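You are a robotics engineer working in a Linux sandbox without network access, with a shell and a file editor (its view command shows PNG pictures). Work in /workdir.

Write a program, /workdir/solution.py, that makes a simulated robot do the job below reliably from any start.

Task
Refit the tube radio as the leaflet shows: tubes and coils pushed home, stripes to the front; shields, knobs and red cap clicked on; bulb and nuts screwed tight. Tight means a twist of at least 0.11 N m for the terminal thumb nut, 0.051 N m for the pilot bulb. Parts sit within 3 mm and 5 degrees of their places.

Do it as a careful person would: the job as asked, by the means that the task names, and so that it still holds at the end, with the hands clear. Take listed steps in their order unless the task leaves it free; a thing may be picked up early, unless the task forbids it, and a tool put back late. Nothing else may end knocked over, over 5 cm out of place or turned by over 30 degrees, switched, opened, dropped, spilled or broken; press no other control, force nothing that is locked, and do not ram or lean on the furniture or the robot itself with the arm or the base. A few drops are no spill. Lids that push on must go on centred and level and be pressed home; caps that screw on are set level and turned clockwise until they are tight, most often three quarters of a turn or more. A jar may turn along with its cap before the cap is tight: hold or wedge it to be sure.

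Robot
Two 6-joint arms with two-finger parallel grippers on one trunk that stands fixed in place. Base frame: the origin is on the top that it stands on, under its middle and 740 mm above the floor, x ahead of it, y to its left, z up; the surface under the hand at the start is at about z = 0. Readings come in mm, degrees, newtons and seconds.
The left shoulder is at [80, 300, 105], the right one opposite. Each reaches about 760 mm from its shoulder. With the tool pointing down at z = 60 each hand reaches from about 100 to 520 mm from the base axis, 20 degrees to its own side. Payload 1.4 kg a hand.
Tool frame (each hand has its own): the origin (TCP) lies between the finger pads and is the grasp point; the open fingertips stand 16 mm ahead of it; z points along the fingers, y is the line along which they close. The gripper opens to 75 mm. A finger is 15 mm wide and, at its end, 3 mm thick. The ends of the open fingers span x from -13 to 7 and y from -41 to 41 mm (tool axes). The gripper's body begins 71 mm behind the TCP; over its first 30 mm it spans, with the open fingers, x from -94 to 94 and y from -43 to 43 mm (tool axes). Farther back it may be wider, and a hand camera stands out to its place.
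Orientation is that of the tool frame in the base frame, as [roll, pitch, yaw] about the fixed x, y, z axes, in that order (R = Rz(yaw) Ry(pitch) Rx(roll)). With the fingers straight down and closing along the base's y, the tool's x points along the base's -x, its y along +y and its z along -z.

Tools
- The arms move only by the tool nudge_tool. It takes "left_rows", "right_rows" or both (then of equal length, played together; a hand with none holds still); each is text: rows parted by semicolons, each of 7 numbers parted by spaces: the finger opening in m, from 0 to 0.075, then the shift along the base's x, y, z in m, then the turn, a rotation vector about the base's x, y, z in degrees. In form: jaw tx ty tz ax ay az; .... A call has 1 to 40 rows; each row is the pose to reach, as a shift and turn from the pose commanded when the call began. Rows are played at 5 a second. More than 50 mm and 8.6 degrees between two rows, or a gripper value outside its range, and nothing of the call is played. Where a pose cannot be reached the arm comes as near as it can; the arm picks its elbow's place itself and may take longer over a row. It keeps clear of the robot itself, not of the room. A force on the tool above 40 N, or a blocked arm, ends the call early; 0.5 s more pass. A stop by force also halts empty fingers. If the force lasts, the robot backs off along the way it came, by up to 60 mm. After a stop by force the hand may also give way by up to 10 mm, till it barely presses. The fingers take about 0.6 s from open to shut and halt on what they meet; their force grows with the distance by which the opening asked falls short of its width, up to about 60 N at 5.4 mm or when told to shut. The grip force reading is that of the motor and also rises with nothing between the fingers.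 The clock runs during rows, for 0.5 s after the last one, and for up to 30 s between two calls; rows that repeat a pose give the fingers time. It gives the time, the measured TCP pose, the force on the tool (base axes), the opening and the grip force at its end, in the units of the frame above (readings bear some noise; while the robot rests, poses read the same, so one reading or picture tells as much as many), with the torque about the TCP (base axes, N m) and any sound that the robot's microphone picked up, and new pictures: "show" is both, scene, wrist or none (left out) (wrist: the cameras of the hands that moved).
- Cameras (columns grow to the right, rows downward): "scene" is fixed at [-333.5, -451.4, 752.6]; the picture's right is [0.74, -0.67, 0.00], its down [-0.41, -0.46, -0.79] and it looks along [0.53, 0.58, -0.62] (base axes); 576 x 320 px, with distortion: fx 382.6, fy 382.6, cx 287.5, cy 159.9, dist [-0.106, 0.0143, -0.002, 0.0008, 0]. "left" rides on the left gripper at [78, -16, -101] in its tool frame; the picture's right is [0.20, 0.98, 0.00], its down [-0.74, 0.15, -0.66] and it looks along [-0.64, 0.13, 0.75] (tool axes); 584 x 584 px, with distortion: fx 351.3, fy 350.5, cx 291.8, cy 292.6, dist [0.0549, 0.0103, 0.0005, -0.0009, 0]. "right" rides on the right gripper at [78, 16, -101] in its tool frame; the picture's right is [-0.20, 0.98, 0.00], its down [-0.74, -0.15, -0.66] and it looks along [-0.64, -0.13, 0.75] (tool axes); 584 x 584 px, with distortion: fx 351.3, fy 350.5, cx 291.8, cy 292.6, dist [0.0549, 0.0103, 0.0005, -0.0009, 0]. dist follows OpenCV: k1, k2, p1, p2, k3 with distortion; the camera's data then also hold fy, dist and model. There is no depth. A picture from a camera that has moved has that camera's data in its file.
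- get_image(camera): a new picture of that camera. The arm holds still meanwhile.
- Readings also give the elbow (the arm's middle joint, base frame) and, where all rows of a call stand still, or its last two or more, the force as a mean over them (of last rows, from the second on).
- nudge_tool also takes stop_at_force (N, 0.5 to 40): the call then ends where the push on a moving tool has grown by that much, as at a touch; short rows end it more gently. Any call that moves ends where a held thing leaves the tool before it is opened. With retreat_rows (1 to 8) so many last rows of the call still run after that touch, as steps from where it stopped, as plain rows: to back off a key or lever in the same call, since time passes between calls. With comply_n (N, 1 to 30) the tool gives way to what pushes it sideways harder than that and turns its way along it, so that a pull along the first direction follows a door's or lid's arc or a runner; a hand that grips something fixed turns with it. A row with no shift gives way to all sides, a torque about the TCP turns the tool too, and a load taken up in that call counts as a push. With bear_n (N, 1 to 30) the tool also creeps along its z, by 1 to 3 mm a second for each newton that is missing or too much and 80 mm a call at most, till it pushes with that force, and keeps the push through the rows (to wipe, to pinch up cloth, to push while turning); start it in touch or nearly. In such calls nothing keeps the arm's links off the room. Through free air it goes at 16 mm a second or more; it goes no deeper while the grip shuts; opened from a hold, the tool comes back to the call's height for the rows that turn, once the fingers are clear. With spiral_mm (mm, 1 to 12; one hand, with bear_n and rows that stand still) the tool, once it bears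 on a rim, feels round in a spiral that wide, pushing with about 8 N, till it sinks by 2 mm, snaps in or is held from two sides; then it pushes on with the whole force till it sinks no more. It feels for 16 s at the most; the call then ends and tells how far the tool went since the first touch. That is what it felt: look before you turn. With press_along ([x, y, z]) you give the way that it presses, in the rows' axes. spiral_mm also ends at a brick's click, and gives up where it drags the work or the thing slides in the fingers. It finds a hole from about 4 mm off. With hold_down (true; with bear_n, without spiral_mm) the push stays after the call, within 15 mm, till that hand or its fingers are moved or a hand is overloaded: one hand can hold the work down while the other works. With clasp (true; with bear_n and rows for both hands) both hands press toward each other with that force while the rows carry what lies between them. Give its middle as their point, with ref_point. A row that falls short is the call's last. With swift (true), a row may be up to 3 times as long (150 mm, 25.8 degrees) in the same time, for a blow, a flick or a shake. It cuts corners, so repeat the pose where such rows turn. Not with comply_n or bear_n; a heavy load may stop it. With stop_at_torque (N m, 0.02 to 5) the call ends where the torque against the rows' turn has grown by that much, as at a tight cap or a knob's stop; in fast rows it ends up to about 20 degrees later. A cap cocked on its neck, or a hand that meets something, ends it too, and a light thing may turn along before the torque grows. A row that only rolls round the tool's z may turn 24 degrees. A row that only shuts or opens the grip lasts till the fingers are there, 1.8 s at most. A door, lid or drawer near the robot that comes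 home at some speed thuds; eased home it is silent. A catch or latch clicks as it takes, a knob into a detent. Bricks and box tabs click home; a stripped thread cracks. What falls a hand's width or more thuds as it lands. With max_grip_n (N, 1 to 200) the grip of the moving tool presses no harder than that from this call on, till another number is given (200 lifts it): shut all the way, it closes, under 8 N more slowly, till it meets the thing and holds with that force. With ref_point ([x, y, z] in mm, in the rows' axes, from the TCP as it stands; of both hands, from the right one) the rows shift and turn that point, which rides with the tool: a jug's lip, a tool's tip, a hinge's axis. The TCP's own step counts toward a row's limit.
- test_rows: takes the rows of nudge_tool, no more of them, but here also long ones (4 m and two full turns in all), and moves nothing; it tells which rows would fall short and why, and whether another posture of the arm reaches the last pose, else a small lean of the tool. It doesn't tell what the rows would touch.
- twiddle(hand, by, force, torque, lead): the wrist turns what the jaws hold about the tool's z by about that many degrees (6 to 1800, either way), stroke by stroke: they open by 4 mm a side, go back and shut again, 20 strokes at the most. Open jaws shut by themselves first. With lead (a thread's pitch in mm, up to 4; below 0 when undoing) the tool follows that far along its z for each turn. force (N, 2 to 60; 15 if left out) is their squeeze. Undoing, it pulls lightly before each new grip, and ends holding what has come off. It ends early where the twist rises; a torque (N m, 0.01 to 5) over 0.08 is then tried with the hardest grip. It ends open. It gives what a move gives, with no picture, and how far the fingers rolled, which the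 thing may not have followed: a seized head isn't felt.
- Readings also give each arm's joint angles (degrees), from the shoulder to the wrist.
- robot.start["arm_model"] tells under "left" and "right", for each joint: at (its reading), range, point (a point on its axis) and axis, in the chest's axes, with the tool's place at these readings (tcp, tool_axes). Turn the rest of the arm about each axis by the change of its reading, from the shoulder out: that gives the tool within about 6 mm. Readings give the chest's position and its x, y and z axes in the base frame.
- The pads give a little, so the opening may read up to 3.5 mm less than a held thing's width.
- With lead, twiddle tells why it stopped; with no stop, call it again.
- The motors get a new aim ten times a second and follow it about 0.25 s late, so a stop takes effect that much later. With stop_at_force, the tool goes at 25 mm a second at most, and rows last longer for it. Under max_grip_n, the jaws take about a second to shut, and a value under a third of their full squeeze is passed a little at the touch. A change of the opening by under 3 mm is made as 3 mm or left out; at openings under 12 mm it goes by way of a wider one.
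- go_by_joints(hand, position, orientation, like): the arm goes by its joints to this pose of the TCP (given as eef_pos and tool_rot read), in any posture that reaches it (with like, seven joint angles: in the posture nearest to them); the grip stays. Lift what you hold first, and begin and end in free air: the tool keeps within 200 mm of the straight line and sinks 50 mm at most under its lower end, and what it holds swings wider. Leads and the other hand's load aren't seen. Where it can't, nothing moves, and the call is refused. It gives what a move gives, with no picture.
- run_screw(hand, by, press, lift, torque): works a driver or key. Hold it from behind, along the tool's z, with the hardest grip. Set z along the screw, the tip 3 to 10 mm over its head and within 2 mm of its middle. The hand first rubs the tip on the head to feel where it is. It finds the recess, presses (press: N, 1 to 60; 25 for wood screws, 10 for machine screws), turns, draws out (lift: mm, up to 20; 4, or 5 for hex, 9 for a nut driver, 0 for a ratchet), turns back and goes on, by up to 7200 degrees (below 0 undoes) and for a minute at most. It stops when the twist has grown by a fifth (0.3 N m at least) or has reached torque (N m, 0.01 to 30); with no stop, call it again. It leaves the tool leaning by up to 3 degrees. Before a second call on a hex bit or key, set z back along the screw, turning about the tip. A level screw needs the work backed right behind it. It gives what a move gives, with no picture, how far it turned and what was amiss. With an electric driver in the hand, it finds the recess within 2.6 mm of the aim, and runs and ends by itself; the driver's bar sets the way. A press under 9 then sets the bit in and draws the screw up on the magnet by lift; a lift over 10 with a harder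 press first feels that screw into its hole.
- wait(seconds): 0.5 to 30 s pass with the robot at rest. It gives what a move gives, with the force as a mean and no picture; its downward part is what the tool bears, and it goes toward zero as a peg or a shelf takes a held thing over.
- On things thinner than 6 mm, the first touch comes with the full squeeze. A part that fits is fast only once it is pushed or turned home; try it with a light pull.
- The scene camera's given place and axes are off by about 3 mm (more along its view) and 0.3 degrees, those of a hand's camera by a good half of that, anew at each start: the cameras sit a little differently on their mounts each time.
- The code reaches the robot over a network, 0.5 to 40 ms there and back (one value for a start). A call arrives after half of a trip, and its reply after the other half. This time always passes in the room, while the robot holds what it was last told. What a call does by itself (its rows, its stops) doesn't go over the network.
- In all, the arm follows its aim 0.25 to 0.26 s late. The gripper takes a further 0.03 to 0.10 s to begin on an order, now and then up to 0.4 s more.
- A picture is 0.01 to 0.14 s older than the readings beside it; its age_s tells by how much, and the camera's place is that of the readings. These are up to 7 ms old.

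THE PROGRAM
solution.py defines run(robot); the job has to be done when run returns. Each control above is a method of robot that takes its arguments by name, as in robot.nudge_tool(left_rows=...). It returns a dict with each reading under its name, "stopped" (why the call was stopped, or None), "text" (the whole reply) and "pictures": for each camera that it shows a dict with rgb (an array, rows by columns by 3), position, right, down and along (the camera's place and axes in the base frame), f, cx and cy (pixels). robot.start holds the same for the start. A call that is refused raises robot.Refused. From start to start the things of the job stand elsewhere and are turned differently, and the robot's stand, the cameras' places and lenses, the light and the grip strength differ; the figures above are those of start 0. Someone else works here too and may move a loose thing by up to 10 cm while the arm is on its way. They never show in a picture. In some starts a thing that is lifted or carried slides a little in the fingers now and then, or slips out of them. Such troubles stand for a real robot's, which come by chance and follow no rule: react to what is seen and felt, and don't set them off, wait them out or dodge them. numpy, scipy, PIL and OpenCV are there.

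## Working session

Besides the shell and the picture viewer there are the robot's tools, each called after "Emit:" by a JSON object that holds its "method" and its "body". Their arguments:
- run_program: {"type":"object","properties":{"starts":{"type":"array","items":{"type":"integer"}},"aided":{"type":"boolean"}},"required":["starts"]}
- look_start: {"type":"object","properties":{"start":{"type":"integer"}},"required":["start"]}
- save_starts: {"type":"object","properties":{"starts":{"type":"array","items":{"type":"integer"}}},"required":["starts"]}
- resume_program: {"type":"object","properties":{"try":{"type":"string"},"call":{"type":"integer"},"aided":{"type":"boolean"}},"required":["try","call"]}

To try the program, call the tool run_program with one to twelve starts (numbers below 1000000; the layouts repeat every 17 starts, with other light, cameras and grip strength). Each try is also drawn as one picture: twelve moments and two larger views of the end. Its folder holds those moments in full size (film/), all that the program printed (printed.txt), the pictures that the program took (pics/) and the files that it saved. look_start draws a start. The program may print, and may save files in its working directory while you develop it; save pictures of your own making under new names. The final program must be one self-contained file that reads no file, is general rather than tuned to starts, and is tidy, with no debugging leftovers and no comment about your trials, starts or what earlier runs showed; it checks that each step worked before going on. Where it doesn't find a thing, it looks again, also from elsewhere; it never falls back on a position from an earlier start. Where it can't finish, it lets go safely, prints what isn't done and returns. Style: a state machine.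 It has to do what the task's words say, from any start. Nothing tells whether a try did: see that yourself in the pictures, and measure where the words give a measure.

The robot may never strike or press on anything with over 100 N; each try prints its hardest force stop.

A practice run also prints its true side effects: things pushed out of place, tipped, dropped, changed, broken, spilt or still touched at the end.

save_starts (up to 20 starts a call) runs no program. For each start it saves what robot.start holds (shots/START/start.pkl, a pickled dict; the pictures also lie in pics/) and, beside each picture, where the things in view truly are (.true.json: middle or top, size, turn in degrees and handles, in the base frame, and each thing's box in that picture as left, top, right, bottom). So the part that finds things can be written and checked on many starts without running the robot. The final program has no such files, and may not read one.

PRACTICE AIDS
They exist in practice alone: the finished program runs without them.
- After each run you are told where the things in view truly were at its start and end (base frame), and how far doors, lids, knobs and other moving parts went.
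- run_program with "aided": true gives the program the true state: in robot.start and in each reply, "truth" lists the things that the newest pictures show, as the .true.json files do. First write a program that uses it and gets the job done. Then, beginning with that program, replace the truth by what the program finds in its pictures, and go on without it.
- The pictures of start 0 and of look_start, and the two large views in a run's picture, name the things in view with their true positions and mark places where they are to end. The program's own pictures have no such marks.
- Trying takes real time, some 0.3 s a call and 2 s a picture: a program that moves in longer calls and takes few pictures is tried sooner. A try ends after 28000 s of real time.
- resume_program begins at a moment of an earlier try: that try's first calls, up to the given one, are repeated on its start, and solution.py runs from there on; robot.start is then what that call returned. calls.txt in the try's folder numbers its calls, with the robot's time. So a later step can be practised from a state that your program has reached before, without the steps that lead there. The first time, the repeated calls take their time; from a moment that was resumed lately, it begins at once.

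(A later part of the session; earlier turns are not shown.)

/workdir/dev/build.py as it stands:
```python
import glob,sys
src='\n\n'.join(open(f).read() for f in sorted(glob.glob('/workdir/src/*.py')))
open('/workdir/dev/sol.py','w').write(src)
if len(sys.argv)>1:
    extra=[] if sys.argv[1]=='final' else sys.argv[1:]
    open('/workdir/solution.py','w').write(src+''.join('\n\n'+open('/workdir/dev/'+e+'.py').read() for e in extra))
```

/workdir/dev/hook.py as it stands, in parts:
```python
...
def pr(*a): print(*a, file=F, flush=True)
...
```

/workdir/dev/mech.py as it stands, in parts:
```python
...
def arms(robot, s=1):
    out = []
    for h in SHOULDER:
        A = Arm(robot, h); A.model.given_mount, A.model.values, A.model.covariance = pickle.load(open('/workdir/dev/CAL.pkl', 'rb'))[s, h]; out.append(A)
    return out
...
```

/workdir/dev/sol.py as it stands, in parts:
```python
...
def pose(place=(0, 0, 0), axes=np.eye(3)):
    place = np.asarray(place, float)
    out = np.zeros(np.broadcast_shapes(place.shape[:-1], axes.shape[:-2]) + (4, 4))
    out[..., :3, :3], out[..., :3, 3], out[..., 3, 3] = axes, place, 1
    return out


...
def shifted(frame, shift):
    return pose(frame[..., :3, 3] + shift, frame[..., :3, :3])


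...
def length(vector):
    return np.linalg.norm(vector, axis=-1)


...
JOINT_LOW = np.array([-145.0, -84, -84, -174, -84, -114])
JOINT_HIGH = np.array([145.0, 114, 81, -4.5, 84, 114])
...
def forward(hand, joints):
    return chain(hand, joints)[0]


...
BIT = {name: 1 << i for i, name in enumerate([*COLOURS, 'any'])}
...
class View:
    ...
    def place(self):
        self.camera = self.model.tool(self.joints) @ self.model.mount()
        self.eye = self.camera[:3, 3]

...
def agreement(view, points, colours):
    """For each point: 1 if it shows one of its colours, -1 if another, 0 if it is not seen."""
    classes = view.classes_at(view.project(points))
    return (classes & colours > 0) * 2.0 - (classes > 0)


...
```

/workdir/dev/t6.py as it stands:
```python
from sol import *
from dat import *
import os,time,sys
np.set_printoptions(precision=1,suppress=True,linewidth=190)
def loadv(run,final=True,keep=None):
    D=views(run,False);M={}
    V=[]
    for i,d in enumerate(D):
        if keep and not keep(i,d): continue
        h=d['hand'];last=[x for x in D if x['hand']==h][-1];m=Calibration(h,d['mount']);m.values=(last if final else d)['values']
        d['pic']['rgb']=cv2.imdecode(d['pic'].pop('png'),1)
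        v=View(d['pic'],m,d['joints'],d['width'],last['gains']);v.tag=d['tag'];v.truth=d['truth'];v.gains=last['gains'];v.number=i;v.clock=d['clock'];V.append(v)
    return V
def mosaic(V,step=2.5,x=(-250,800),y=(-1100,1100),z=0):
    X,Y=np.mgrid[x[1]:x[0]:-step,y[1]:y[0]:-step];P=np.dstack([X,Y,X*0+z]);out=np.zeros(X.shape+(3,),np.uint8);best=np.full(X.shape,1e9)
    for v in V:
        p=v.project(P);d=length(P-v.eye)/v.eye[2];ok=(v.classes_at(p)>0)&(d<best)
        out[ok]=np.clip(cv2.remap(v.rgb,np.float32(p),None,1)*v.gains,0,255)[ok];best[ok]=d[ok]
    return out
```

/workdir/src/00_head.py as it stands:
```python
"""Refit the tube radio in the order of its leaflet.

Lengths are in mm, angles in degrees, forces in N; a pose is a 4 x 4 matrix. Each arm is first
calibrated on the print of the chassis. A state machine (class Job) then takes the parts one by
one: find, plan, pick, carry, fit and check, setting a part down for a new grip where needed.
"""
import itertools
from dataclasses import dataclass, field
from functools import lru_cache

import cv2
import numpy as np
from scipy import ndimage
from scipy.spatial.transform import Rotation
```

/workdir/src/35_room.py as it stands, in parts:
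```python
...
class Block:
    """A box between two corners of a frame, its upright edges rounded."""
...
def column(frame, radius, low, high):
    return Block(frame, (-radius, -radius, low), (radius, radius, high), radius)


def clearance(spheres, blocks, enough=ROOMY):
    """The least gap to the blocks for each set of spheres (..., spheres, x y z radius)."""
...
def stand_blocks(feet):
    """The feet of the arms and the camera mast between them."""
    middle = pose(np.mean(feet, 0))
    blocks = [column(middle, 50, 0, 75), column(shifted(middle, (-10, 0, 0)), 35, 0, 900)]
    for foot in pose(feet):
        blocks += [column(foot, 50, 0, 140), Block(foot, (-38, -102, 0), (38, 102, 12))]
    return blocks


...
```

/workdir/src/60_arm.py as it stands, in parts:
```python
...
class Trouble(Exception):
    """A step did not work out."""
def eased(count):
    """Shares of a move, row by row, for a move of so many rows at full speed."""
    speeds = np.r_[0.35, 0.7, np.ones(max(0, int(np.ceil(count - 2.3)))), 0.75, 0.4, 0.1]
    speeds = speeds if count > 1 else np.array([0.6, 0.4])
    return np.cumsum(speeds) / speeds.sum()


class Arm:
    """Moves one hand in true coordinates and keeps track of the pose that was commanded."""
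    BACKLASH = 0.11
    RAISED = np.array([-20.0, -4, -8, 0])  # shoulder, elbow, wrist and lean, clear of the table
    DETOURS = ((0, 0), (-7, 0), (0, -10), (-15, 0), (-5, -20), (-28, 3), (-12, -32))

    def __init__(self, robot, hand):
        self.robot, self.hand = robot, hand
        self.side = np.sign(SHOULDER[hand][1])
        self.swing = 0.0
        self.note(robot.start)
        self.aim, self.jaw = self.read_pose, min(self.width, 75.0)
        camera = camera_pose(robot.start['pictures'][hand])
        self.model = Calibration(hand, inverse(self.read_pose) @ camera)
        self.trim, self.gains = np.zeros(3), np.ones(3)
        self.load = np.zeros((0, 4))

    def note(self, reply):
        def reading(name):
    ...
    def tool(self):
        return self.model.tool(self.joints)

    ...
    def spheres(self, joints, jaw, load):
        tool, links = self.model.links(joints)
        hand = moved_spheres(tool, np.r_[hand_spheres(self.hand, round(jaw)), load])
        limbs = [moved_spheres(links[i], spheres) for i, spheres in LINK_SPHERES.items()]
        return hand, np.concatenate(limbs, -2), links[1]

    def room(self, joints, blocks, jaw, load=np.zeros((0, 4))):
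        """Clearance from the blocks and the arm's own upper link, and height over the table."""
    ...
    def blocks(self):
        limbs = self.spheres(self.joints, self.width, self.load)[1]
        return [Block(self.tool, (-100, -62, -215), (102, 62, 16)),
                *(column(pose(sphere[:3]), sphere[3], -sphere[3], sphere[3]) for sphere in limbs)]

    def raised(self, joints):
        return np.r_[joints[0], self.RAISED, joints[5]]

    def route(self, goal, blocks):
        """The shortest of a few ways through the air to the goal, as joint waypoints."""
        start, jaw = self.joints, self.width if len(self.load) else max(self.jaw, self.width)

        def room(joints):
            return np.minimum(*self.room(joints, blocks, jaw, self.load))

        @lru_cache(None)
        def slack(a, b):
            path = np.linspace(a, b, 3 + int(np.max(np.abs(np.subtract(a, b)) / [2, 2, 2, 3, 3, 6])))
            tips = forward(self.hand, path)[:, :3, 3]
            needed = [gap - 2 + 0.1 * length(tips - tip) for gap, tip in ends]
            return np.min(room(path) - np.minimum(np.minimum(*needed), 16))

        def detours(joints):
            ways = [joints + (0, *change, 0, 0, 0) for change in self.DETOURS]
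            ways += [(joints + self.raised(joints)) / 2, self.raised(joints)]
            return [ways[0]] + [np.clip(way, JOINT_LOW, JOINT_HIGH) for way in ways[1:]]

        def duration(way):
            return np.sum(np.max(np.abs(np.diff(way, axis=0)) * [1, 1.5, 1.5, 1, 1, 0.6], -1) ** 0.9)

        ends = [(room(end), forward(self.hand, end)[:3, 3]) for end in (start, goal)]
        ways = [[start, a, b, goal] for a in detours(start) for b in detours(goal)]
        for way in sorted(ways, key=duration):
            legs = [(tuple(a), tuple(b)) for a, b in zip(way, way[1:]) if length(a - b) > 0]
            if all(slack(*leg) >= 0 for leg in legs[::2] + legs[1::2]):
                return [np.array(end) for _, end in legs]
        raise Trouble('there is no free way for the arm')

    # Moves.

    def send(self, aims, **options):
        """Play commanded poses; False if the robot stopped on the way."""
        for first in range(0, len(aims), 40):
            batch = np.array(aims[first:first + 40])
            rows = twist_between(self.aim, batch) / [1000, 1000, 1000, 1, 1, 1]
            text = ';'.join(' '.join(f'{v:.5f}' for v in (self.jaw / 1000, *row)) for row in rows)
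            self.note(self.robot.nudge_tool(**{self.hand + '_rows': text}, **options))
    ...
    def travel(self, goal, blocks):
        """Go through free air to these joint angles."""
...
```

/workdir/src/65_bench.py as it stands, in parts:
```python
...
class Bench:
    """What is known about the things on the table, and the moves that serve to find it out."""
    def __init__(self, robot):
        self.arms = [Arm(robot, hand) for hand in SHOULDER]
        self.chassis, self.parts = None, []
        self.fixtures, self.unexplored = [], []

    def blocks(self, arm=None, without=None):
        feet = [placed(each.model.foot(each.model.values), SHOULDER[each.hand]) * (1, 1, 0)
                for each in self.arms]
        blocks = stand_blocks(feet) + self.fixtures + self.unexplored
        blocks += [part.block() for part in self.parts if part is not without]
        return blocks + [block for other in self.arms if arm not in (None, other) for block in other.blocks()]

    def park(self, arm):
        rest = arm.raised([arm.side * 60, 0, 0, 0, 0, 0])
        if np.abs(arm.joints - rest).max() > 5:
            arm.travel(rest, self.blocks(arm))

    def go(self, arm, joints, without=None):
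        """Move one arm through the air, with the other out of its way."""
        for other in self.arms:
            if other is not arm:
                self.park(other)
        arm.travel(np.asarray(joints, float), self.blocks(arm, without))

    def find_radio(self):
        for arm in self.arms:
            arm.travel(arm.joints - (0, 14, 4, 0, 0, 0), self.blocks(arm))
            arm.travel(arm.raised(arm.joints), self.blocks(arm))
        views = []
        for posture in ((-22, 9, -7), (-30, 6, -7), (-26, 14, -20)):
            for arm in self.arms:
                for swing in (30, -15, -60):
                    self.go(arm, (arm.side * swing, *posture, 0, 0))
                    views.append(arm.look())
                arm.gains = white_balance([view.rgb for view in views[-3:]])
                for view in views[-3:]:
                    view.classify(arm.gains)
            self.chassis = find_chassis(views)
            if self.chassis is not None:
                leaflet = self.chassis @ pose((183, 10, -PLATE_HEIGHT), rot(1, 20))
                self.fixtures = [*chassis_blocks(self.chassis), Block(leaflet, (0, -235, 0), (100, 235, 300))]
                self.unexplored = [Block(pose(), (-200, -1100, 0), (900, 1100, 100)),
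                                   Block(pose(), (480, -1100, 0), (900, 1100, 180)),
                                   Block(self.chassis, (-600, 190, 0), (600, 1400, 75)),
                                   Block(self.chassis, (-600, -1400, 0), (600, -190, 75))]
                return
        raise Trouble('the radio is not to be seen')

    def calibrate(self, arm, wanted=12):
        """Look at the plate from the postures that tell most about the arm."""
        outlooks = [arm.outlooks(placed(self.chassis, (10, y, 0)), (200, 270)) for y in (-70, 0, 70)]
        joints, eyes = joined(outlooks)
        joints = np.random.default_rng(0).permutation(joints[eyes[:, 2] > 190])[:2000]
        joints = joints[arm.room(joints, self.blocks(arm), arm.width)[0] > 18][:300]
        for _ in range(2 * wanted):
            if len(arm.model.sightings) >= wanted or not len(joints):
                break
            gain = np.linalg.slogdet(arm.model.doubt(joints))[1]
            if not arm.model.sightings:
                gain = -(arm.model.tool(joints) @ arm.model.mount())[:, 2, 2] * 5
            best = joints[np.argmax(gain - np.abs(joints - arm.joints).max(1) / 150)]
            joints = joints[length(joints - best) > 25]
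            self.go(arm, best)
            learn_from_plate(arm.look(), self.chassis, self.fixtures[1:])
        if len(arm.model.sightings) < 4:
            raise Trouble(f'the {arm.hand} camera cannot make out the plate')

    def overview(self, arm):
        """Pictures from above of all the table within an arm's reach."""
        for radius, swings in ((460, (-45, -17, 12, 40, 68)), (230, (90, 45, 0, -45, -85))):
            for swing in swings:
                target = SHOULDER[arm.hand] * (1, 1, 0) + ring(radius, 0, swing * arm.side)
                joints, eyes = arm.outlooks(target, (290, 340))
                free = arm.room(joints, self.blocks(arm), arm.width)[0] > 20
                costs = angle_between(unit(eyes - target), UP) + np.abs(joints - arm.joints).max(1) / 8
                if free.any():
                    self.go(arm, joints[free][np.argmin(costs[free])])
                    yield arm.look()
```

```bash
cd /workdir; python3 - <<'E'
s=open('src/60_arm.py').read()
a=s.index('    def route('); b=s.index('    # Moves.')
s=s[:a]+'''    def route(self, goal, blocks):
        """A short way through the air to the goal, as joint waypoints."""
        ends = np.array([self.joints, goal])
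        jaw = self.width if len(self.load) else max(self.jaw, self.width)
        gaps = np.minimum(*self.room(ends, blocks, jaw, self.load))
        tips = forward(self.hand, ends)[:, :3, 3]

        def free(joints):
            away = length(forward(self.hand, joints)[:, None, :3, 3] - tips)
            needed = np.minimum(np.min(gaps - 2 + 0.1 * away, 1), 16)
            return np.minimum(*self.room(joints, blocks, jaw, self.load)) >= needed

        @lru_cache(None)
        def passable(a, b):
            count = 3 + int(np.max(np.abs(nodes[a] - nodes[b]) / [2, 2, 2, 3, 3, 6]))
            return free(np.linspace(nodes[a], nodes[b], count)).all()

        scatter = np.random.default_rng(0).normal((0, -12, -5, 0, 0, 0), (10, 14, 16, 20, 12, 15), (120, 6))
        nodes = np.r_[ends, [self.raised(end) for end in ends],
                      (np.r_[self.DETOURS, scatter][:, None] + ends).reshape(-1, 6)]
        nodes[2:] = np.clip(nodes[2:], JOINT_LOW, JOINT_HIGH)
        nodes = nodes[free(nodes)][:60]
        costs = np.max(np.abs(nodes[:, None] - nodes) * [1, 1.5, 1.5, 1, 1, 0.6], -1)
        costs += length(nodes[:, None] - nodes) / 4 + 10
        while True:
            before = dijkstra(costs, indices=0, return_predecessors=True)[1]
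            if before[1] < 0:
                raise Trouble('there is no free way for the arm')
            way = [1]
            while way[0]:
                way.insert(0, before[way[0]])
            blocked = next((leg for leg in zip(way, way[1:]) if not passable(*leg)), None)
            if blocked is None:
                return nodes[way[1:]]
            costs[blocked] = np.inf

'''+s[b:]
s=s.replace("DETOURS = ((0, 0), (-7, 0), (0, -10), (-15, 0), (-5, -20), (-28, 3), (-12, -32))","DETOURS = np.pad([(-7, 0), (0, -10), (-15, 0), (-5, -20), (-28, 3), (-12, -32)], ((0, 0), (1, 3)))")
s=s.replace("""        limbs = self.spheres(self.joints, self.width, self.load)[1]
        return [Block(self.tool,""","""        \"\"\"The room that the arm takes when it is parked.\"\"\"
        limbs = self.spheres(self.parked, self.width, self.load)[1]
        return [Block(self.model.tool(self.parked),""")
s=s.replace("""        self.load = np.zeros((0, 4))

""","""        self.load, self.parked = np.zeros((0, 4)), self.raised(self.joints)

""",1)
s=s.replace("0.75, 0.4, 0.1]","0.75, 0.4, 0.1, 0]")
open('src/60_arm.py','w').write(s)
s=open('src/00_head.py').read()
s=s.replace("from scipy.spatial","from scipy.sparse.csgraph import dijkstra\nfrom scipy.spatial")
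open('src/00_head.py','w').write(s)
s=open('src/35_room.py').read()
s=s.replace("[column(middle, 50, 0, 75), column(shifted(middle, (-10, 0, 0)), 35, 0, 900)]","[column(middle, 55, 0, 60), column(middle, 40, 0, 150), column(shifted(middle, (-40, 0, 0)), 55, 0, 900)]")
open('src/35_room.py','w').write(s)
s=open('src/65_bench.py').read()
s=s.replace("self.fixtures, self.unexplored = [], []","self.fixtures, self.walls, self.unexplored, self.sweep = [], [], [], []")
s=s.replace("+ self.fixtures + self.unexplored","+ self.fixtures + self.walls + self.unexplored")
a=s.index('    def park('); b=s.index('    def go(')
s=s[:a]+'''    def park(self, arm):
        if np.abs(arm.joints - arm.parked).max() > 5:
            arm.travel(arm.parked, self.blocks(arm))

    def measure_table(self, margin):
        """Keep the arms over the table, and park them as far outward as it allows."""
        for view in self.sweep:
            view.place()
        self.walls = table_walls(self.sweep, margin)
        for arm in self.arms:
            postures = np.array([arm.raised([arm.side * swing, 0, 0, 0, 0, 0]) for swing in range(0, 61, 5)])
            arm.parked = postures[max(0, np.sum(arm.room(postures, self.walls, 75)[0] > 18) - 1)]

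'''+s[b:]
s=s.replace("""        views = []
        for posture""","""        views = self.sweep
        for posture""").replace("arm.travel(arm.raised(arm.joints), self.blocks(arm))","self.park(arm)").replace("(30, -15, -60)","(25, -17, -60)")
s=s.replace("""(600, -190, 75))]
""","""(600, -190, 75))]
                self.measure_table(-30)
""")
s=s.replace("""make out the plate')
""","""make out the plate')
        if all(each.model.sightings for each in self.arms):
            self.measure_table(25)
""")
s=s.replace("""                if free.any():
""","""                if free.any() and clearance(np.r_[target, 0][None], self.walls) > -100:
""")
open('src/65_bench.py','w').write(s)
open('src/42_plate.py','a').write('''

def table_walls(views, margin):
    """Blocks that begin a margin beyond the back and the sides of the green table."""
    x, y = np.arange(0, 1200, 10), np.arange(-1400, 1400, 10)
    spots = np.stack(np.broadcast_arrays(x[:, None], y, 0), -1)
    green = sum(np.maximum(agreement(view, spots, BIT['table']), -0.5) for view in views) > 0
    green = ndimage.label(ndimage.binary_opening(green, np.ones((3, 3))))[0]
    sizes = np.bincount(green.ravel())
    green = (green > 0) & (sizes[green] > 250)
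    back, (right, left) = x[green.sum(1) > 8][-1], y[green.sum(0) > 8][[0, -1]]
    return [Block(pose(), (back + margin, -2000, -500), (2000, 2000, 1500)),
            Block(pose(), (-1000, max(left + margin, 420), -500), (2000, 2000, 1500)),
            Block(pose(), (-1000, -2000, -500), (2000, min(right - margin, -420), 1500))]
''')
E
cat > dev/ex11.py <<'E'
def run(robot):
    b = Bench(robot); TAG[0] = 'sweep'; b.find_radio(); pr(b.chassis[:3, 3])
    for a in b.arms[::-1]:
        pr([w.frame[:2, 3]-np.sign(w.frame[:2, 3])*w.half[:2] for w in b.walls], [x.parked[0] for x in b.arms])
        TAG[0] = 'plate'; b.calibrate(a); pr(a.hand, len(a.model.sightings), NV, a.model.values)
    pr([w.frame[:2, 3]-np.sign(w.frame[:2, 3])*w.half[:2] for w in b.walls], [x.parked[0] for x in b.arms])
    for a in b.arms:
        TAG[0] = 'survey'; list(b.overview(a))
    pickle.dump((b.chassis, {a.hand: (a.model.values, a.model.covariance) for a in b.arms}, list(TR.values())), open('cal.pkl', 'wb'))
E
python3 dev/build.py hook ex11; cd dev; python3 -c "
from t6 import *
for s in range(17,26):
  for fin in (False,True):
    V=loadv(f'014_start{s}',fin,keep=lambda i,d:i<6)
    print(s,fin,[(w.frame[:2,3]-np.sign(w.frame[:2,3])*w.half[:2])[i>0 and 1 or 0] for i,w in enumerate(table_walls(V,0))],end='; ')
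  print()
" | sed 's/np.float64//g'
```

```text
17 False [(690.0), (890.0), (-420.0)]; 17 True [(720.0), (910.0), (-430.0)]; 
18 False [(800.0), (870.0), (-780.0)]; 18 True [(700.0), (780.0), (-590.0)]; 
19 False [(740.0), (830.0), (-600.0)]; 19 True [(720.0), (820.0), (-550.0)]; 
20 False [(780.0), (690.0), (-830.0)]; 20 True [(750.0), (640.0), (-730.0)]; 
21 False [(690.0), (610.0), (-720.0)]; 21 True [(720.0), (630.0), (-740.0)]; 
22 False [(760.0), (970.0), (-480.0)]; 22 True [(730.0), (940.0), (-440.0)]; 
23 False [(870.0), (620.0), (-990.0)]; 23 True [(750.0), (480.0), (-900.0)]; 
24 False [(820.0), (690.0), (-870.0)]; 24 True [(820.0), (690.0), (-870.0)]; 
25 False [(770.0), (880.0), (-540.0)]; 25 True [(750.0), (850.0), (-520.0)]; 
```

```bash
cd /workdir; sed -i 's/self.measure_table(-30)/self.measure_table(-130)/' src/65_bench.py; sed -i 's/(-1000, max(left/(120, max(left/; s/(-1000, -2000, -500), (2000, min/(120, -2000, -500), (2000, min/' src/42_plate.py; python3 dev/build.py hook ex11; rm -rf runs/014_*/pics runs/013_*/pics
```

```text
(no output)
```

Emit:
{"method": "run_program", "body": {"starts": [40,43,44,45,46,47,48,49,50], "aided": true}}

```text
start 40: the program ran to its end; ended at 188 s after 100 calls; force stops 0; side effects: none; picture: runs/015_start40/film.png
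truly, at the start (base frame, mm): terminal thumb nut middle [125.0, -2.0, 7.0], turned 57.0 degrees; terminal thumb nut middle [105.0, -86.0, 7.0], turned -3.0 degrees; red bulb cap middle [313.0, -588.0, 14.0], turned 89.0 degrees; small knob middle [262.0, -463.0, 10.0], turned -3.0 degrees; large knob middle [65.0, -484.0, 10.0], turned -91.0 degrees; small knob middle [596.0, -543.0, 10.0], turned -163.0 degrees; red coil middle [415.0, -550.0, 41.0], turned -90.0 degrees; yellow coil middle [415.0, -610.0, 41.0], turned -90.0 degrees; blue coil middle [415.0, -490.0, 41.0], turned -90.0 degrees; slim tube middle [339.0, 130.0, 50.0], turned -84.0 degrees; slim tube middle [347.0, 61.0, 50.0], turned -84.0 degrees; tube shield middle [149.0, -736.0, 20.0], turned 153.0 degrees; tube shield middle [373.0, -789.0, 20.0], turned 68.0 degrees; power tube middle [405.0, 173.0, 62.0], turned -84.0 degrees; power tube middle [420.0, 33.0, 62.0], turned -84.0 degrees; rectifier tube middle [413.0, 103.0, 63.0], turned -84.0 degrees
truly, at the end (base frame, mm): terminal thumb nut middle [125.0, -2.0, 7.0], turned 57.0 degrees; terminal thumb nut middle [105.0, -86.0, 7.0], turned -3.0 degrees; small knob middle [262.0, -463.0, 10.0], turned -3.0 degrees; large knob middle [65.0, -484.0, 10.0], turned -91.0 degrees; small knob middle [596.0, -543.0, 10.0], turned -163.0 degrees; red coil middle [415.0, -550.0, 41.0], turned -90.0 degrees; yellow coil middle [415.0, -610.0, 41.0], turned -90.0 degrees; blue coil middle [415.0, -490.0, 41.0], turned -90.0 degrees; slim tube middle [339.0, 130.0, 50.0], turned -84.0 degrees; slim tube middle [347.0, 61.0, 50.0], turned -84.0 degrees; tube shield middle [373.0, -789.0, 20.0], turned 68.0 degrees; power tube middle [405.0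, 173.0, 62.0], turned -84.0 degrees; power tube middle [420.0, 33.0, 62.0], turned -84.0 degrees; rectifier tube middle [413.0, 103.0, 63.0], turned -84.0 degrees; radio chassis middle [325.0, -240.0, 53.0], turned -90.0 degrees; tube holder middle [378.0, 99.0, 10.0], turned -84.0 degrees

start 43: the program crashed; ended at 171 s after 95 calls; force stops 0; side effects: none; picture: runs/015_start43/film.png
truly, at the start (base frame, mm): terminal thumb nut middle [478.0, 251.0, 7.0], turned -2.0 degrees; terminal thumb nut middle [97.0, 452.0, 7.0], turned 172.0 degrees; pilot bulb middle [301.0, -74.0, 8.0], turned 18.0 degrees; red bulb cap middle [112.0, -82.0, 14.0], turned -133.0 degrees; small knob middle [494.0, -1.0, 10.0], turned 72.0 degrees; large knob middle [267.0, -135.0, 10.0], turned 57.0 degrees; small knob middle [228.0, -52.0, 10.0], turned 35.0 degrees; red coil middle [404.0, -55.0, 41.0], turned -89.0 degrees; yellow coil middle [405.0, -115.0, 41.0], turned -89.0 degrees; blue coil middle [404.0, 5.0, 41.0], turned -89.0 degrees; slim tube middle [241.0, 634.0, 50.0], turned -81.0 degrees; slim tube middle [252.0, 565.0, 50.0], turned -81.0 degrees; tube shield middle [143.0, 35.0, 20.0], turned -28.0 degrees; tube shield middle [379.0, -269.0, 20.0], turned 30.0 degrees; power tube middle [305.0, 679.0, 62.0], turned -81.0 degrees; power tube middle [327.0, 541.0, 62.0], turned -81.0 degrees
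truly, at the end (base frame, mm): terminal thumb nut middle [478.0, 251.0, 7.0], turned -2.0 degrees; pilot bulb middle [301.0, -74.0, 8.0], turned 18.0 degrees; red bulb cap middle [112.0, -82.0, 14.0], turned -133.0 degrees; small knob middle [494.0, -1.0, 10.0], turned 72.0 degrees; large knob middle [267.0, -135.0, 10.0], turned 57.0 degrees; small knob middle [228.0, -52.0, 10.0], turned 35.0 degrees; red coil middle [404.0, -55.0, 41.0], turned -89.0 degrees; yellow coil middle [405.0, -115.0, 41.0], turned -89.0 degrees; blue coil middle [404.0, 5.0, 41.0], turned -89.0 degrees; slim tube middle [252.0, 565.0, 50.0], turned -81.0 degrees; tube shield middle [143.0, 35.0, 20.0], turned -28.0 degrees; tube shield middle [379.0, -269.0, 20.0], turned 30.0 degrees; power tube middle [327.0, 541.0, 62.0], turned -81.0 degrees; rectifier tube middle [316.0, 610.0, 63.0], turned -81.0 degrees; speaker middle [630.0, -300.0, 80.0], turned -102.0 degrees; tube holder middle [281.0, 605.0, 10.0], turned -81.0 degrees
Traceback (most recent call last):
  File "solution.py", line 1197, in run
    TAG[0] = 'survey'; list(b.overview(a))
                       ~~~~^^^^^^^^^^^^^^^
  File "solution.py", line 1051, in overview
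    self.go(arm, joints[free][np.argmin(costs[free])])
    ~~~~~~~^^^^^^^^^^^^^^^^^^^^^^^^^^^^^^^^^^^^^^^^^^^
  File "solution.py", line 994, in go
    arm.travel(np.asarray(joints, float), self.blocks(arm, without))
    ~~~~~~~~~~^^^^^^^^^^^^^^^^^^^^^^^^^^^^^^^^^^^^^^^^^^^^^^^^^^^^^^
  File "solution.py", line 902, in travel
    for end in self.route(goal, blocks):
               ~~~~~~~~~~^^^^^^^^^^^^^^
  File "solution.py", line 871, in route
    raise Trouble('there is no free way for the arm')
<run_path>.Trouble: there is no free way for the arm

start 44: the program ran to its end; ended at 192 s after 105 calls; force stops 0; side effects: none; picture: runs/015_start44/film.png
truly, at the start (base frame, mm): terminal thumb nut middle [474.0, 351.0, 7.0], turned 115.0 degrees; terminal thumb nut middle [128.0, 181.0, 7.0], turned -151.0 degrees; pilot bulb middle [266.0, -410.0, 8.0], turned -108.0 degrees; red bulb cap middle [283.0, -293.0, 14.0], turned -145.0 degrees; small knob middle [208.0, -279.0, 10.0], turned 2.0 degrees; large knob middle [126.0, -219.0, 10.0], turned -19.0 degrees; small knob middle [475.0, -70.0, 10.0], turned 108.0 degrees; red coil middle [406.0, -187.0, 41.0], turned -89.0 degrees; yellow coil middle [408.0, -247.0, 41.0], turned -89.0 degrees; slim tube middle [275.0, 494.0, 50.0], turned -56.0 degrees; slim tube middle [315.0, 436.0, 50.0], turned -56.0 degrees; tube shield middle [135.0, -26.0, 20.0], turned -125.0 degrees; power tube middle [392.0, 446.0, 62.0], turned -56.0 degrees; rectifier tube middle [353.0, 504.0, 63.0], turned -56.0 degrees; coil holder middle [407.0, -212.0, 10.0], turned -89.0 degrees; radio chassis middle [325.0, 110.0, 53.0], turned -90.0 degrees
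truly, at the end (base frame, mm): terminal thumb nut middle [474.0, 351.0, 7.0], turned 115.0 degrees; terminal thumb nut middle [128.0, 181.0, 7.0], turned -151.0 degrees; pilot bulb middle [266.0, -410.0, 8.0], turned -108.0 degrees; red bulb cap middle [283.0, -293.0, 14.0], turned -145.0 degrees; small knob middle [208.0, -279.0, 10.0], turned 2.0 degrees; large knob middle [126.0, -219.0, 10.0], turned -19.0 degrees; small knob middle [475.0, -70.0, 10.0], turned 108.0 degrees; red coil middle [406.0, -187.0, 41.0], turned -89.0 degrees; yellow coil middle [408.0, -247.0, 41.0], turned -89.0 degrees; blue coil middle [405.0, -127.0, 41.0], turned -89.0 degrees; slim tube middle [275.0, 494.0, 50.0], turned -56.0 degrees; slim tube middle [315.0, 436.0, 50.0], turned -56.0 degrees; tube shield middle [135.0, -26.0, 20.0], turned -125.0 degrees; tube shield middle [286.0, -204.0, 20.0], turned 5.0 degrees; power tube middle [313.0, 562.0, 62.0], turned -56.0 degrees; power tube middle [392.0, 446.0, 62.0], turned -56.0 degrees

start 45: the program crashed; ended at 136 s after 73 calls; force stops 0; side effects: none; picture: runs/015_start45/film.png
truly, at the start (base frame, mm): terminal thumb nut middle [133.0, -47.0, 7.0], turned 123.0 degrees; terminal thumb nut middle [89.0, -154.0, 7.0], turned -24.0 degrees; pilot bulb middle [299.0, -654.0, 8.0], turned -120.0 degrees; red bulb cap middle [140.0, -606.0, 14.0], turned -83.0 degrees; small knob middle [148.0, -391.0, 10.0], turned 113.0 degrees; large knob middle [415.0, -769.0, 10.0], turned -86.0 degrees; small knob middle [160.0, -764.0, 10.0], turned 129.0 degrees; red coil middle [379.0, -532.0, 41.0], turned -86.0 degrees; yellow coil middle [383.0, -592.0, 41.0], turned -86.0 degrees; blue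 coil middle [375.0, -472.0, 41.0], turned -86.0 degrees; slim tube middle [374.0, 135.0, 50.0], turned -115.0 degrees; slim tube middle [344.0, 72.0, 50.0], turned -115.0 degrees; tube shield middle [484.0, -675.0, 20.0], turned -110.0 degrees; tube shield middle [157.0, -512.0, 20.0], turned -103.0 degrees; power tube middle [452.0, 137.0, 62.0], turned -115.0 degrees; power tube middle [393.0, 10.0, 62.0], turned -115.0 degrees
truly, at the end (base frame, mm): terminal thumb nut middle [133.0, -47.0, 7.0], turned 123.0 degrees; terminal thumb nut middle [89.0, -154.0, 7.0], turned -24.0 degrees; pilot bulb middle [299.0, -654.0, 8.0], turned -120.0 degrees; red bulb cap middle [140.0, -606.0, 14.0], turned -83.0 degrees; large knob middle [415.0, -769.0, 10.0], turned -86.0 degrees; small knob middle [160.0, -764.0, 10.0], turned 129.0 degrees; red coil middle [379.0, -532.0, 41.0], turned -86.0 degrees; yellow coil middle [383.0, -592.0, 41.0], turned -86.0 degrees; blue coil middle [375.0, -472.0, 41.0], turned -86.0 degrees; slim tube middle [344.0, 72.0, 50.0], turned -115.0 degrees; tube shield middle [484.0, -675.0, 20.0], turned -110.0 degrees; power tube middle [452.0, 137.0, 62.0], turned -115.0 degrees; power tube middle [393.0, 10.0, 62.0], turned -115.0 degrees; rectifier tube middle [422.0, 74.0, 63.0], turned -115.0 degrees; pencil middle [613.0, 376.0, 89.0], turned -29.0 degrees; pen middle [616.0, 345.0, 75.0], turned 29.0 degrees
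Traceback (most recent call last):
  File "solution.py", line 1197, in run
    TAG[0] = 'survey'; list(b.overview(a))
                       ~~~~^^^^^^^^^^^^^^^
  File "solution.py", line 1051, in overview
    self.go(arm, joints[free][np.argmin(costs[free])])
    ~~~~~~~^^^^^^^^^^^^^^^^^^^^^^^^^^^^^^^^^^^^^^^^^^^
  File "solution.py", line 994, in go
    arm.travel(np.asarray(joints, float), self.blocks(arm, without))
    ~~~~~~~~~~^^^^^^^^^^^^^^^^^^^^^^^^^^^^^^^^^^^^^^^^^^^^^^^^^^^^^^
  File "solution.py", line 902, in travel
    for end in self.route(goal, blocks):
               ~~~~~~~~~~^^^^^^^^^^^^^^
  File "solution.py", line 871, in route
    raise Trouble('there is no free way for the arm')
<run_path>.Trouble: there is no free way for the arm

start 46: the program ran to its end; ended at 186 s after 101 calls; force stops 0; side effects: none; picture: runs/015_start46/film.png
truly, at the start (base frame, mm): terminal thumb nut middle [488.0, 247.0, 7.0], turned -123.0 degrees; pilot bulb middle [365.0, -319.0, 8.0], turned -27.0 degrees; red bulb cap middle [254.0, -21.0, 14.0], turned 51.0 degrees; small knob middle [127.0, 12.0, 10.0], turned -129.0 degrees; large knob middle [168.0, -105.0, 10.0], turned 84.0 degrees; red coil middle [411.0, -132.0, 41.0], turned -88.0 degrees; yellow coil middle [412.0, -192.0, 41.0], turned -88.0 degrees; blue coil middle [409.0, -72.0, 41.0], turned -88.0 degrees; slim tube middle [189.0, 587.0, 50.0], turned -61.0 degrees; tube shield middle [504.0, -165.0, 20.0], turned 2.0 degrees; tube shield middle [532.0, -56.0, 20.0], turned -43.0 degrees; power tube middle [232.0, 652.0, 62.0], turned -61.0 degrees; radio chassis middle [325.0, 210.0, 53.0], turned -90.0 degrees; coil holder middle [411.0, -157.0, 10.0],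 turned -88.0 degrees; leaflet middle [619.0, 230.0, 133.0], turned -90.0 degrees; speaker middle [630.0, -350.0, 80.0], turned -102.0 degrees
truly, at the end (base frame, mm): terminal thumb nut middle [488.0, 247.0, 7.0], turned -123.0 degrees; pilot bulb middle [365.0, -319.0, 8.0], turned -27.0 degrees; red bulb cap middle [254.0, -21.0, 14.0], turned 51.0 degrees; small knob middle [127.0, 12.0, 10.0], turned -129.0 degrees; large knob middle [168.0, -105.0, 10.0], turned 84.0 degrees; small knob middle [324.0, -171.0, 10.0], turned 23.0 degrees; red coil middle [411.0, -132.0, 41.0], turned -88.0 degrees; yellow coil middle [412.0, -192.0, 41.0], turned -88.0 degrees; blue coil middle [409.0, -72.0, 41.0], turned -88.0 degrees; slim tube middle [189.0, 587.0, 50.0], turned -61.0 degrees; slim tube middle [223.0, 526.0, 50.0], turned -61.0 degrees; tube shield middle [504.0, -165.0, 20.0], turned 2.0 degrees; tube shield middle [532.0, -56.0, 20.0], turned -43.0 degrees; power tube middle [232.0, 652.0, 62.0], turned -61.0 degrees; power tube middle [301.0, 530.0, 62.0], turned -61.0 degrees; rectifier tube middle [267.0, 591.0, 63.0], turned -61.0 degrees

start 47: the program ran to its end; ended at 201 s after 104 calls; force stops 0; side effects: none; picture: runs/015_start47/film.png
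truly, at the start (base frame, mm): terminal thumb nut middle [137.0, 182.0, 7.0], turned 81.0 degrees; terminal thumb nut middle [435.0, 192.0, 7.0], turned 45.0 degrees; pilot bulb middle [333.0, -519.0, 8.0], turned 112.0 degrees; red bulb cap middle [317.0, -318.0, 14.0], turned -21.0 degrees; small knob middle [474.0, -537.0, 10.0], turned -86.0 degrees; large knob middle [510.0, -406.0, 10.0], turned -66.0 degrees; small knob middle [503.0, -338.0, 10.0], turned -10.0 degrees; red coil middle [414.0, -350.0, 41.0], turned -90.0 degrees; yellow coil middle [415.0, -410.0, 41.0], turned -90.0 degrees; blue coil middle [415.0, -290.0, 41.0], turned -90.0 degrees; slim tube middle [238.0, 303.0, 50.0], turned -94.0 degrees; slim tube middle [233.0, 233.0, 50.0], turned -94.0 degrees; tube shield middle [116.0, -123.0, 20.0], turned 104.0 degrees; tube shield middle [223.0, -294.0, 20.0], turned -30.0 degrees; power tube middle [311.0, 332.0, 62.0], turned -94.0 degrees; power tube middle [300.0, 193.0, 62.0], turned -94.0 degrees
truly, at the end (base frame, mm): terminal thumb nut middle [137.0, 182.0, 7.0], turned 81.0 degrees; terminal thumb nut middle [435.0, 192.0, 7.0], turned 45.0 degrees; pilot bulb middle [333.0, -519.0, 8.0], turned 112.0 degrees; red bulb cap middle [317.0, -318.0, 14.0], turned -21.0 degrees; small knob middle [474.0, -537.0, 10.0], turned -86.0 degrees; large knob middle [510.0, -406.0, 10.0], turned -66.0 degrees; small knob middle [503.0, -338.0, 10.0], turned -10.0 degrees; red coil middle [414.0, -350.0, 41.0], turned -90.0 degrees; yellow coil middle [415.0, -410.0, 41.0], turned -90.0 degrees; blue coil middle [415.0, -290.0, 41.0], turned -90.0 degrees; slim tube middle [238.0, 303.0, 50.0], turned -94.0 degrees; slim tube middle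 [233.0, 233.0, 50.0], turned -94.0 degrees; tube shield middle [116.0, -123.0, 20.0], turned 104.0 degrees; tube shield middle [223.0, -294.0, 20.0], turned -30.0 degrees; power tube middle [311.0, 332.0, 62.0], turned -94.0 degrees; power tube middle [300.0, 193.0, 62.0], turned -94.0 degrees

start 48: the program ran to its end; ended at 211 s after 106 calls; force stops 0; side effects: none; picture: runs/015_start48/film.png
truly, at the start (base frame, mm): red bulb cap middle [232.0, -142.0, 14.0], turned 83.0 degrees; large knob middle [471.0, -276.0, 10.0], turned 127.0 degrees; red coil middle [365.0, -200.0, 41.0], turned -90.0 degrees; yellow coil middle [365.0, -260.0, 41.0], turned -90.0 degrees; blue coil middle [358.0, -88.0, 17.0], turned 85.0 degrees; slim tube middle [259.0, 455.0, 50.0], turned -81.0 degrees; slim tube middle [270.0, 386.0, 50.0], turned -81.0 degrees; tube shield middle [255.0, -309.0, 20.0], turned -168.0 degrees; tube shield middle [383.0, -390.0, 20.0], turned -95.0 degrees; power tube middle [323.0, 501.0, 62.0], turned -81.0 degrees; power tube middle [345.0, 363.0, 62.0], turned -81.0 degrees; rectifier tube middle [334.0, 432.0, 63.0], turned -81.0 degrees; coil holder middle [365.0, -225.0, 10.0], turned -90.0 degrees; tube holder middle [299.0, 426.0, 10.0], turned -81.0 degrees; speaker middle [580.0, -450.0, 80.0], turned -102.0 degrees; radio chassis middle [275.0, 110.0, 53.0], turned -90.0 degrees
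truly, at the end (base frame, mm): terminal thumb nut middle [102.0, 166.0, 7.0], turned 92.0 degrees; pilot bulb middle [124.0, -202.0, 8.0], turned -69.0 degrees; red bulb cap middle [232.0, -142.0, 14.0], turned 83.0 degrees; small knob middle [173.0, -165.0, 10.0], turned 8.0 degrees; large knob middle [471.0, -276.0, 10.0], turned 127.0 degrees; yellow coil middle [365.0, -260.0, 41.0], turned -90.0 degrees; blue coil middle [358.0, -88.0, 17.0], turned 85.0 degrees; slim tube middle [259.0, 455.0, 50.0], turned -81.0 degrees; slim tube middle [270.0, 386.0, 50.0], turned -81.0 degrees; tube shield middle [255.0, -309.0, 20.0], turned -168.0 degrees; tube shield middle [383.0, -390.0, 20.0], turned -95.0 degrees; power tube middle [323.0, 501.0, 62.0], turned -81.0 degrees; rectifier tube middle [334.0, 432.0, 63.0], turned -81.0 degrees; tube holder middle [299.0, 426.0, 10.0], turned -81.0 degrees; radio chassis middle [275.0, 110.0, 53.0], turned -90.0 degrees; coil holder middle [365.0, -225.0, 10.0], turned -90.0 degrees

start 49: the program ran to its end; ended at 187 s after 103 calls; force stops 0; side effects: none; picture: runs/015_start49/film.png
truly, at the start (base frame, mm): terminal thumb nut middle [529.0, 705.0, 7.0], turned -143.0 degrees; terminal thumb nut middle [244.0, 552.0, 7.0], turned 165.0 degrees; pilot bulb middle [196.0, 47.0, 8.0], turned -169.0 degrees; red bulb cap middle [623.0, -126.0, 14.0], turned -18.0 degrees; small knob middle [276.0, -55.0, 10.0], turned -170.0 degrees; large knob middle [268.0, -130.0, 10.0], turned -152.0 degrees; small knob middle [129.0, 45.0, 10.0], turned -42.0 degrees; red coil middle [415.0, -100.0, 41.0], turned -90.0 degrees; yellow coil middle [409.0, -297.0, 17.0], turned 83.0 degrees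; blue coil middle [415.0, -40.0, 41.0], turned -90.0 degrees; slim tube middle [379.0, 567.0, 50.0], turned -87.0 degrees; slim tube middle [383.0, 497.0, 50.0], turned -87.0 degrees; tube shield middle [115.0, -71.0, 20.0], turned 129.0 degrees; tube shield middle [271.0, -244.0, 20.0], turned 67.0 degrees; power tube middle [448.0, 605.0, 62.0], turned -87.0 degrees; power tube middle [454.0, 465.0, 62.0], turned -87.0 degrees
truly, at the end (base frame, mm): pilot bulb middle [196.0, 47.0, 8.0], turned -169.0 degrees; small knob middle [276.0, -55.0, 10.0], turned -170.0 degrees; large knob middle [268.0, -130.0, 10.0], turned -152.0 degrees; small knob middle [129.0, 45.0, 10.0], turned -42.0 degrees; red coil middle [415.0, -100.0, 41.0], turned -90.0 degrees; yellow coil middle [409.0, -297.0, 17.0], turned 83.0 degrees; blue coil middle [415.0, -40.0, 41.0], turned -90.0 degrees; slim tube middle [379.0, 567.0, 50.0], turned -87.0 degrees; slim tube middle [383.0, 497.0, 50.0], turned -87.0 degrees; tube shield middle [115.0, -71.0, 20.0], turned 129.0 degrees; tube shield middle [271.0, -244.0, 20.0], turned 67.0 degrees; power tube middle [448.0, 605.0, 62.0], turned -87.0 degrees; power tube middle [454.0, 465.0, 62.0], turned -87.0 degrees; rectifier tube middle [451.0, 535.0, 63.0], turned -87.0 degrees; tube holder middle [416.0, 534.0, 10.0], turned -87.0 degrees; coil holder middle [415.0, -125.0, 10.0], turned -90.0 degrees

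start 50: the program ran to its end; ended at 181 s after 101 calls; force stops 0; side effects: none; picture: runs/015_start50/film.png
truly, at the start (base frame, mm): terminal thumb nut middle [491.0, 299.0, 7.0], turned -99.0 degrees; pilot bulb middle [514.0, -173.0, 8.0], turned 23.0 degrees; red bulb cap middle [481.0, 213.0, 14.0], turned 18.0 degrees; small knob middle [175.0, 74.0, 10.0], turned 83.0 degrees; large knob middle [189.0, -211.0, 10.0], turned 136.0 degrees; small knob middle [562.0, 31.0, 10.0], turned -45.0 degrees; red coil middle [381.0, -62.0, 41.0], turned -82.0 degrees; yellow coil middle [389.0, -121.0, 41.0], turned -82.0 degrees; blue coil middle [373.0, -2.0, 41.0], turned -82.0 degrees; slim tube middle [291.0, 570.0, 50.0], turned -83.0 degrees; tube shield middle [69.0, 120.0, 20.0], turned 158.0 degrees; tube shield middle [229.0, 15.0, 20.0], turned 172.0 degrees; power tube middle [348.0, 683.0, 62.0], turned -83.0 degrees; radio chassis middle [325.0, 260.0, 53.0], turned -90.0 degrees; leaflet middle [619.0, 280.0, 133.0], turned -90.0 degrees; speaker middle [630.0, -300.0, 80.0], turned -102.0 degrees
truly, at the end (base frame, mm): terminal thumb nut middle [491.0, 299.0, 7.0], turned -99.0 degrees; pilot bulb middle [514.0, -173.0, 8.0], turned 23.0 degrees; small knob middle [175.0, 74.0, 10.0], turned 83.0 degrees; large knob middle [189.0, -211.0, 10.0], turned 136.0 degrees; small knob middle [562.0, 31.0, 10.0], turned -45.0 degrees; red coil middle [381.0, -62.0, 41.0], turned -82.0 degrees; yellow coil middle [389.0, -121.0, 41.0], turned -82.0 degrees; blue coil middle [373.0, -2.0, 41.0], turned -82.0 degrees; tube shield middle [69.0, 120.0, 20.0], turned 158.0 degrees; tube shield middle [229.0, 15.0, 20.0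], turned 172.0 degrees; power tube middle [364.0, 544.0, 62.0], turned -83.0 degrees; coil holder middle [384.0, -86.0, 10.0], turned -82.0 degrees; tube holder middle [321.0, 609.0, 10.0], turned -83.0 degrees; radio chassis middle [325.0, 260.0, 53.0], turned -90.0 degrees
```

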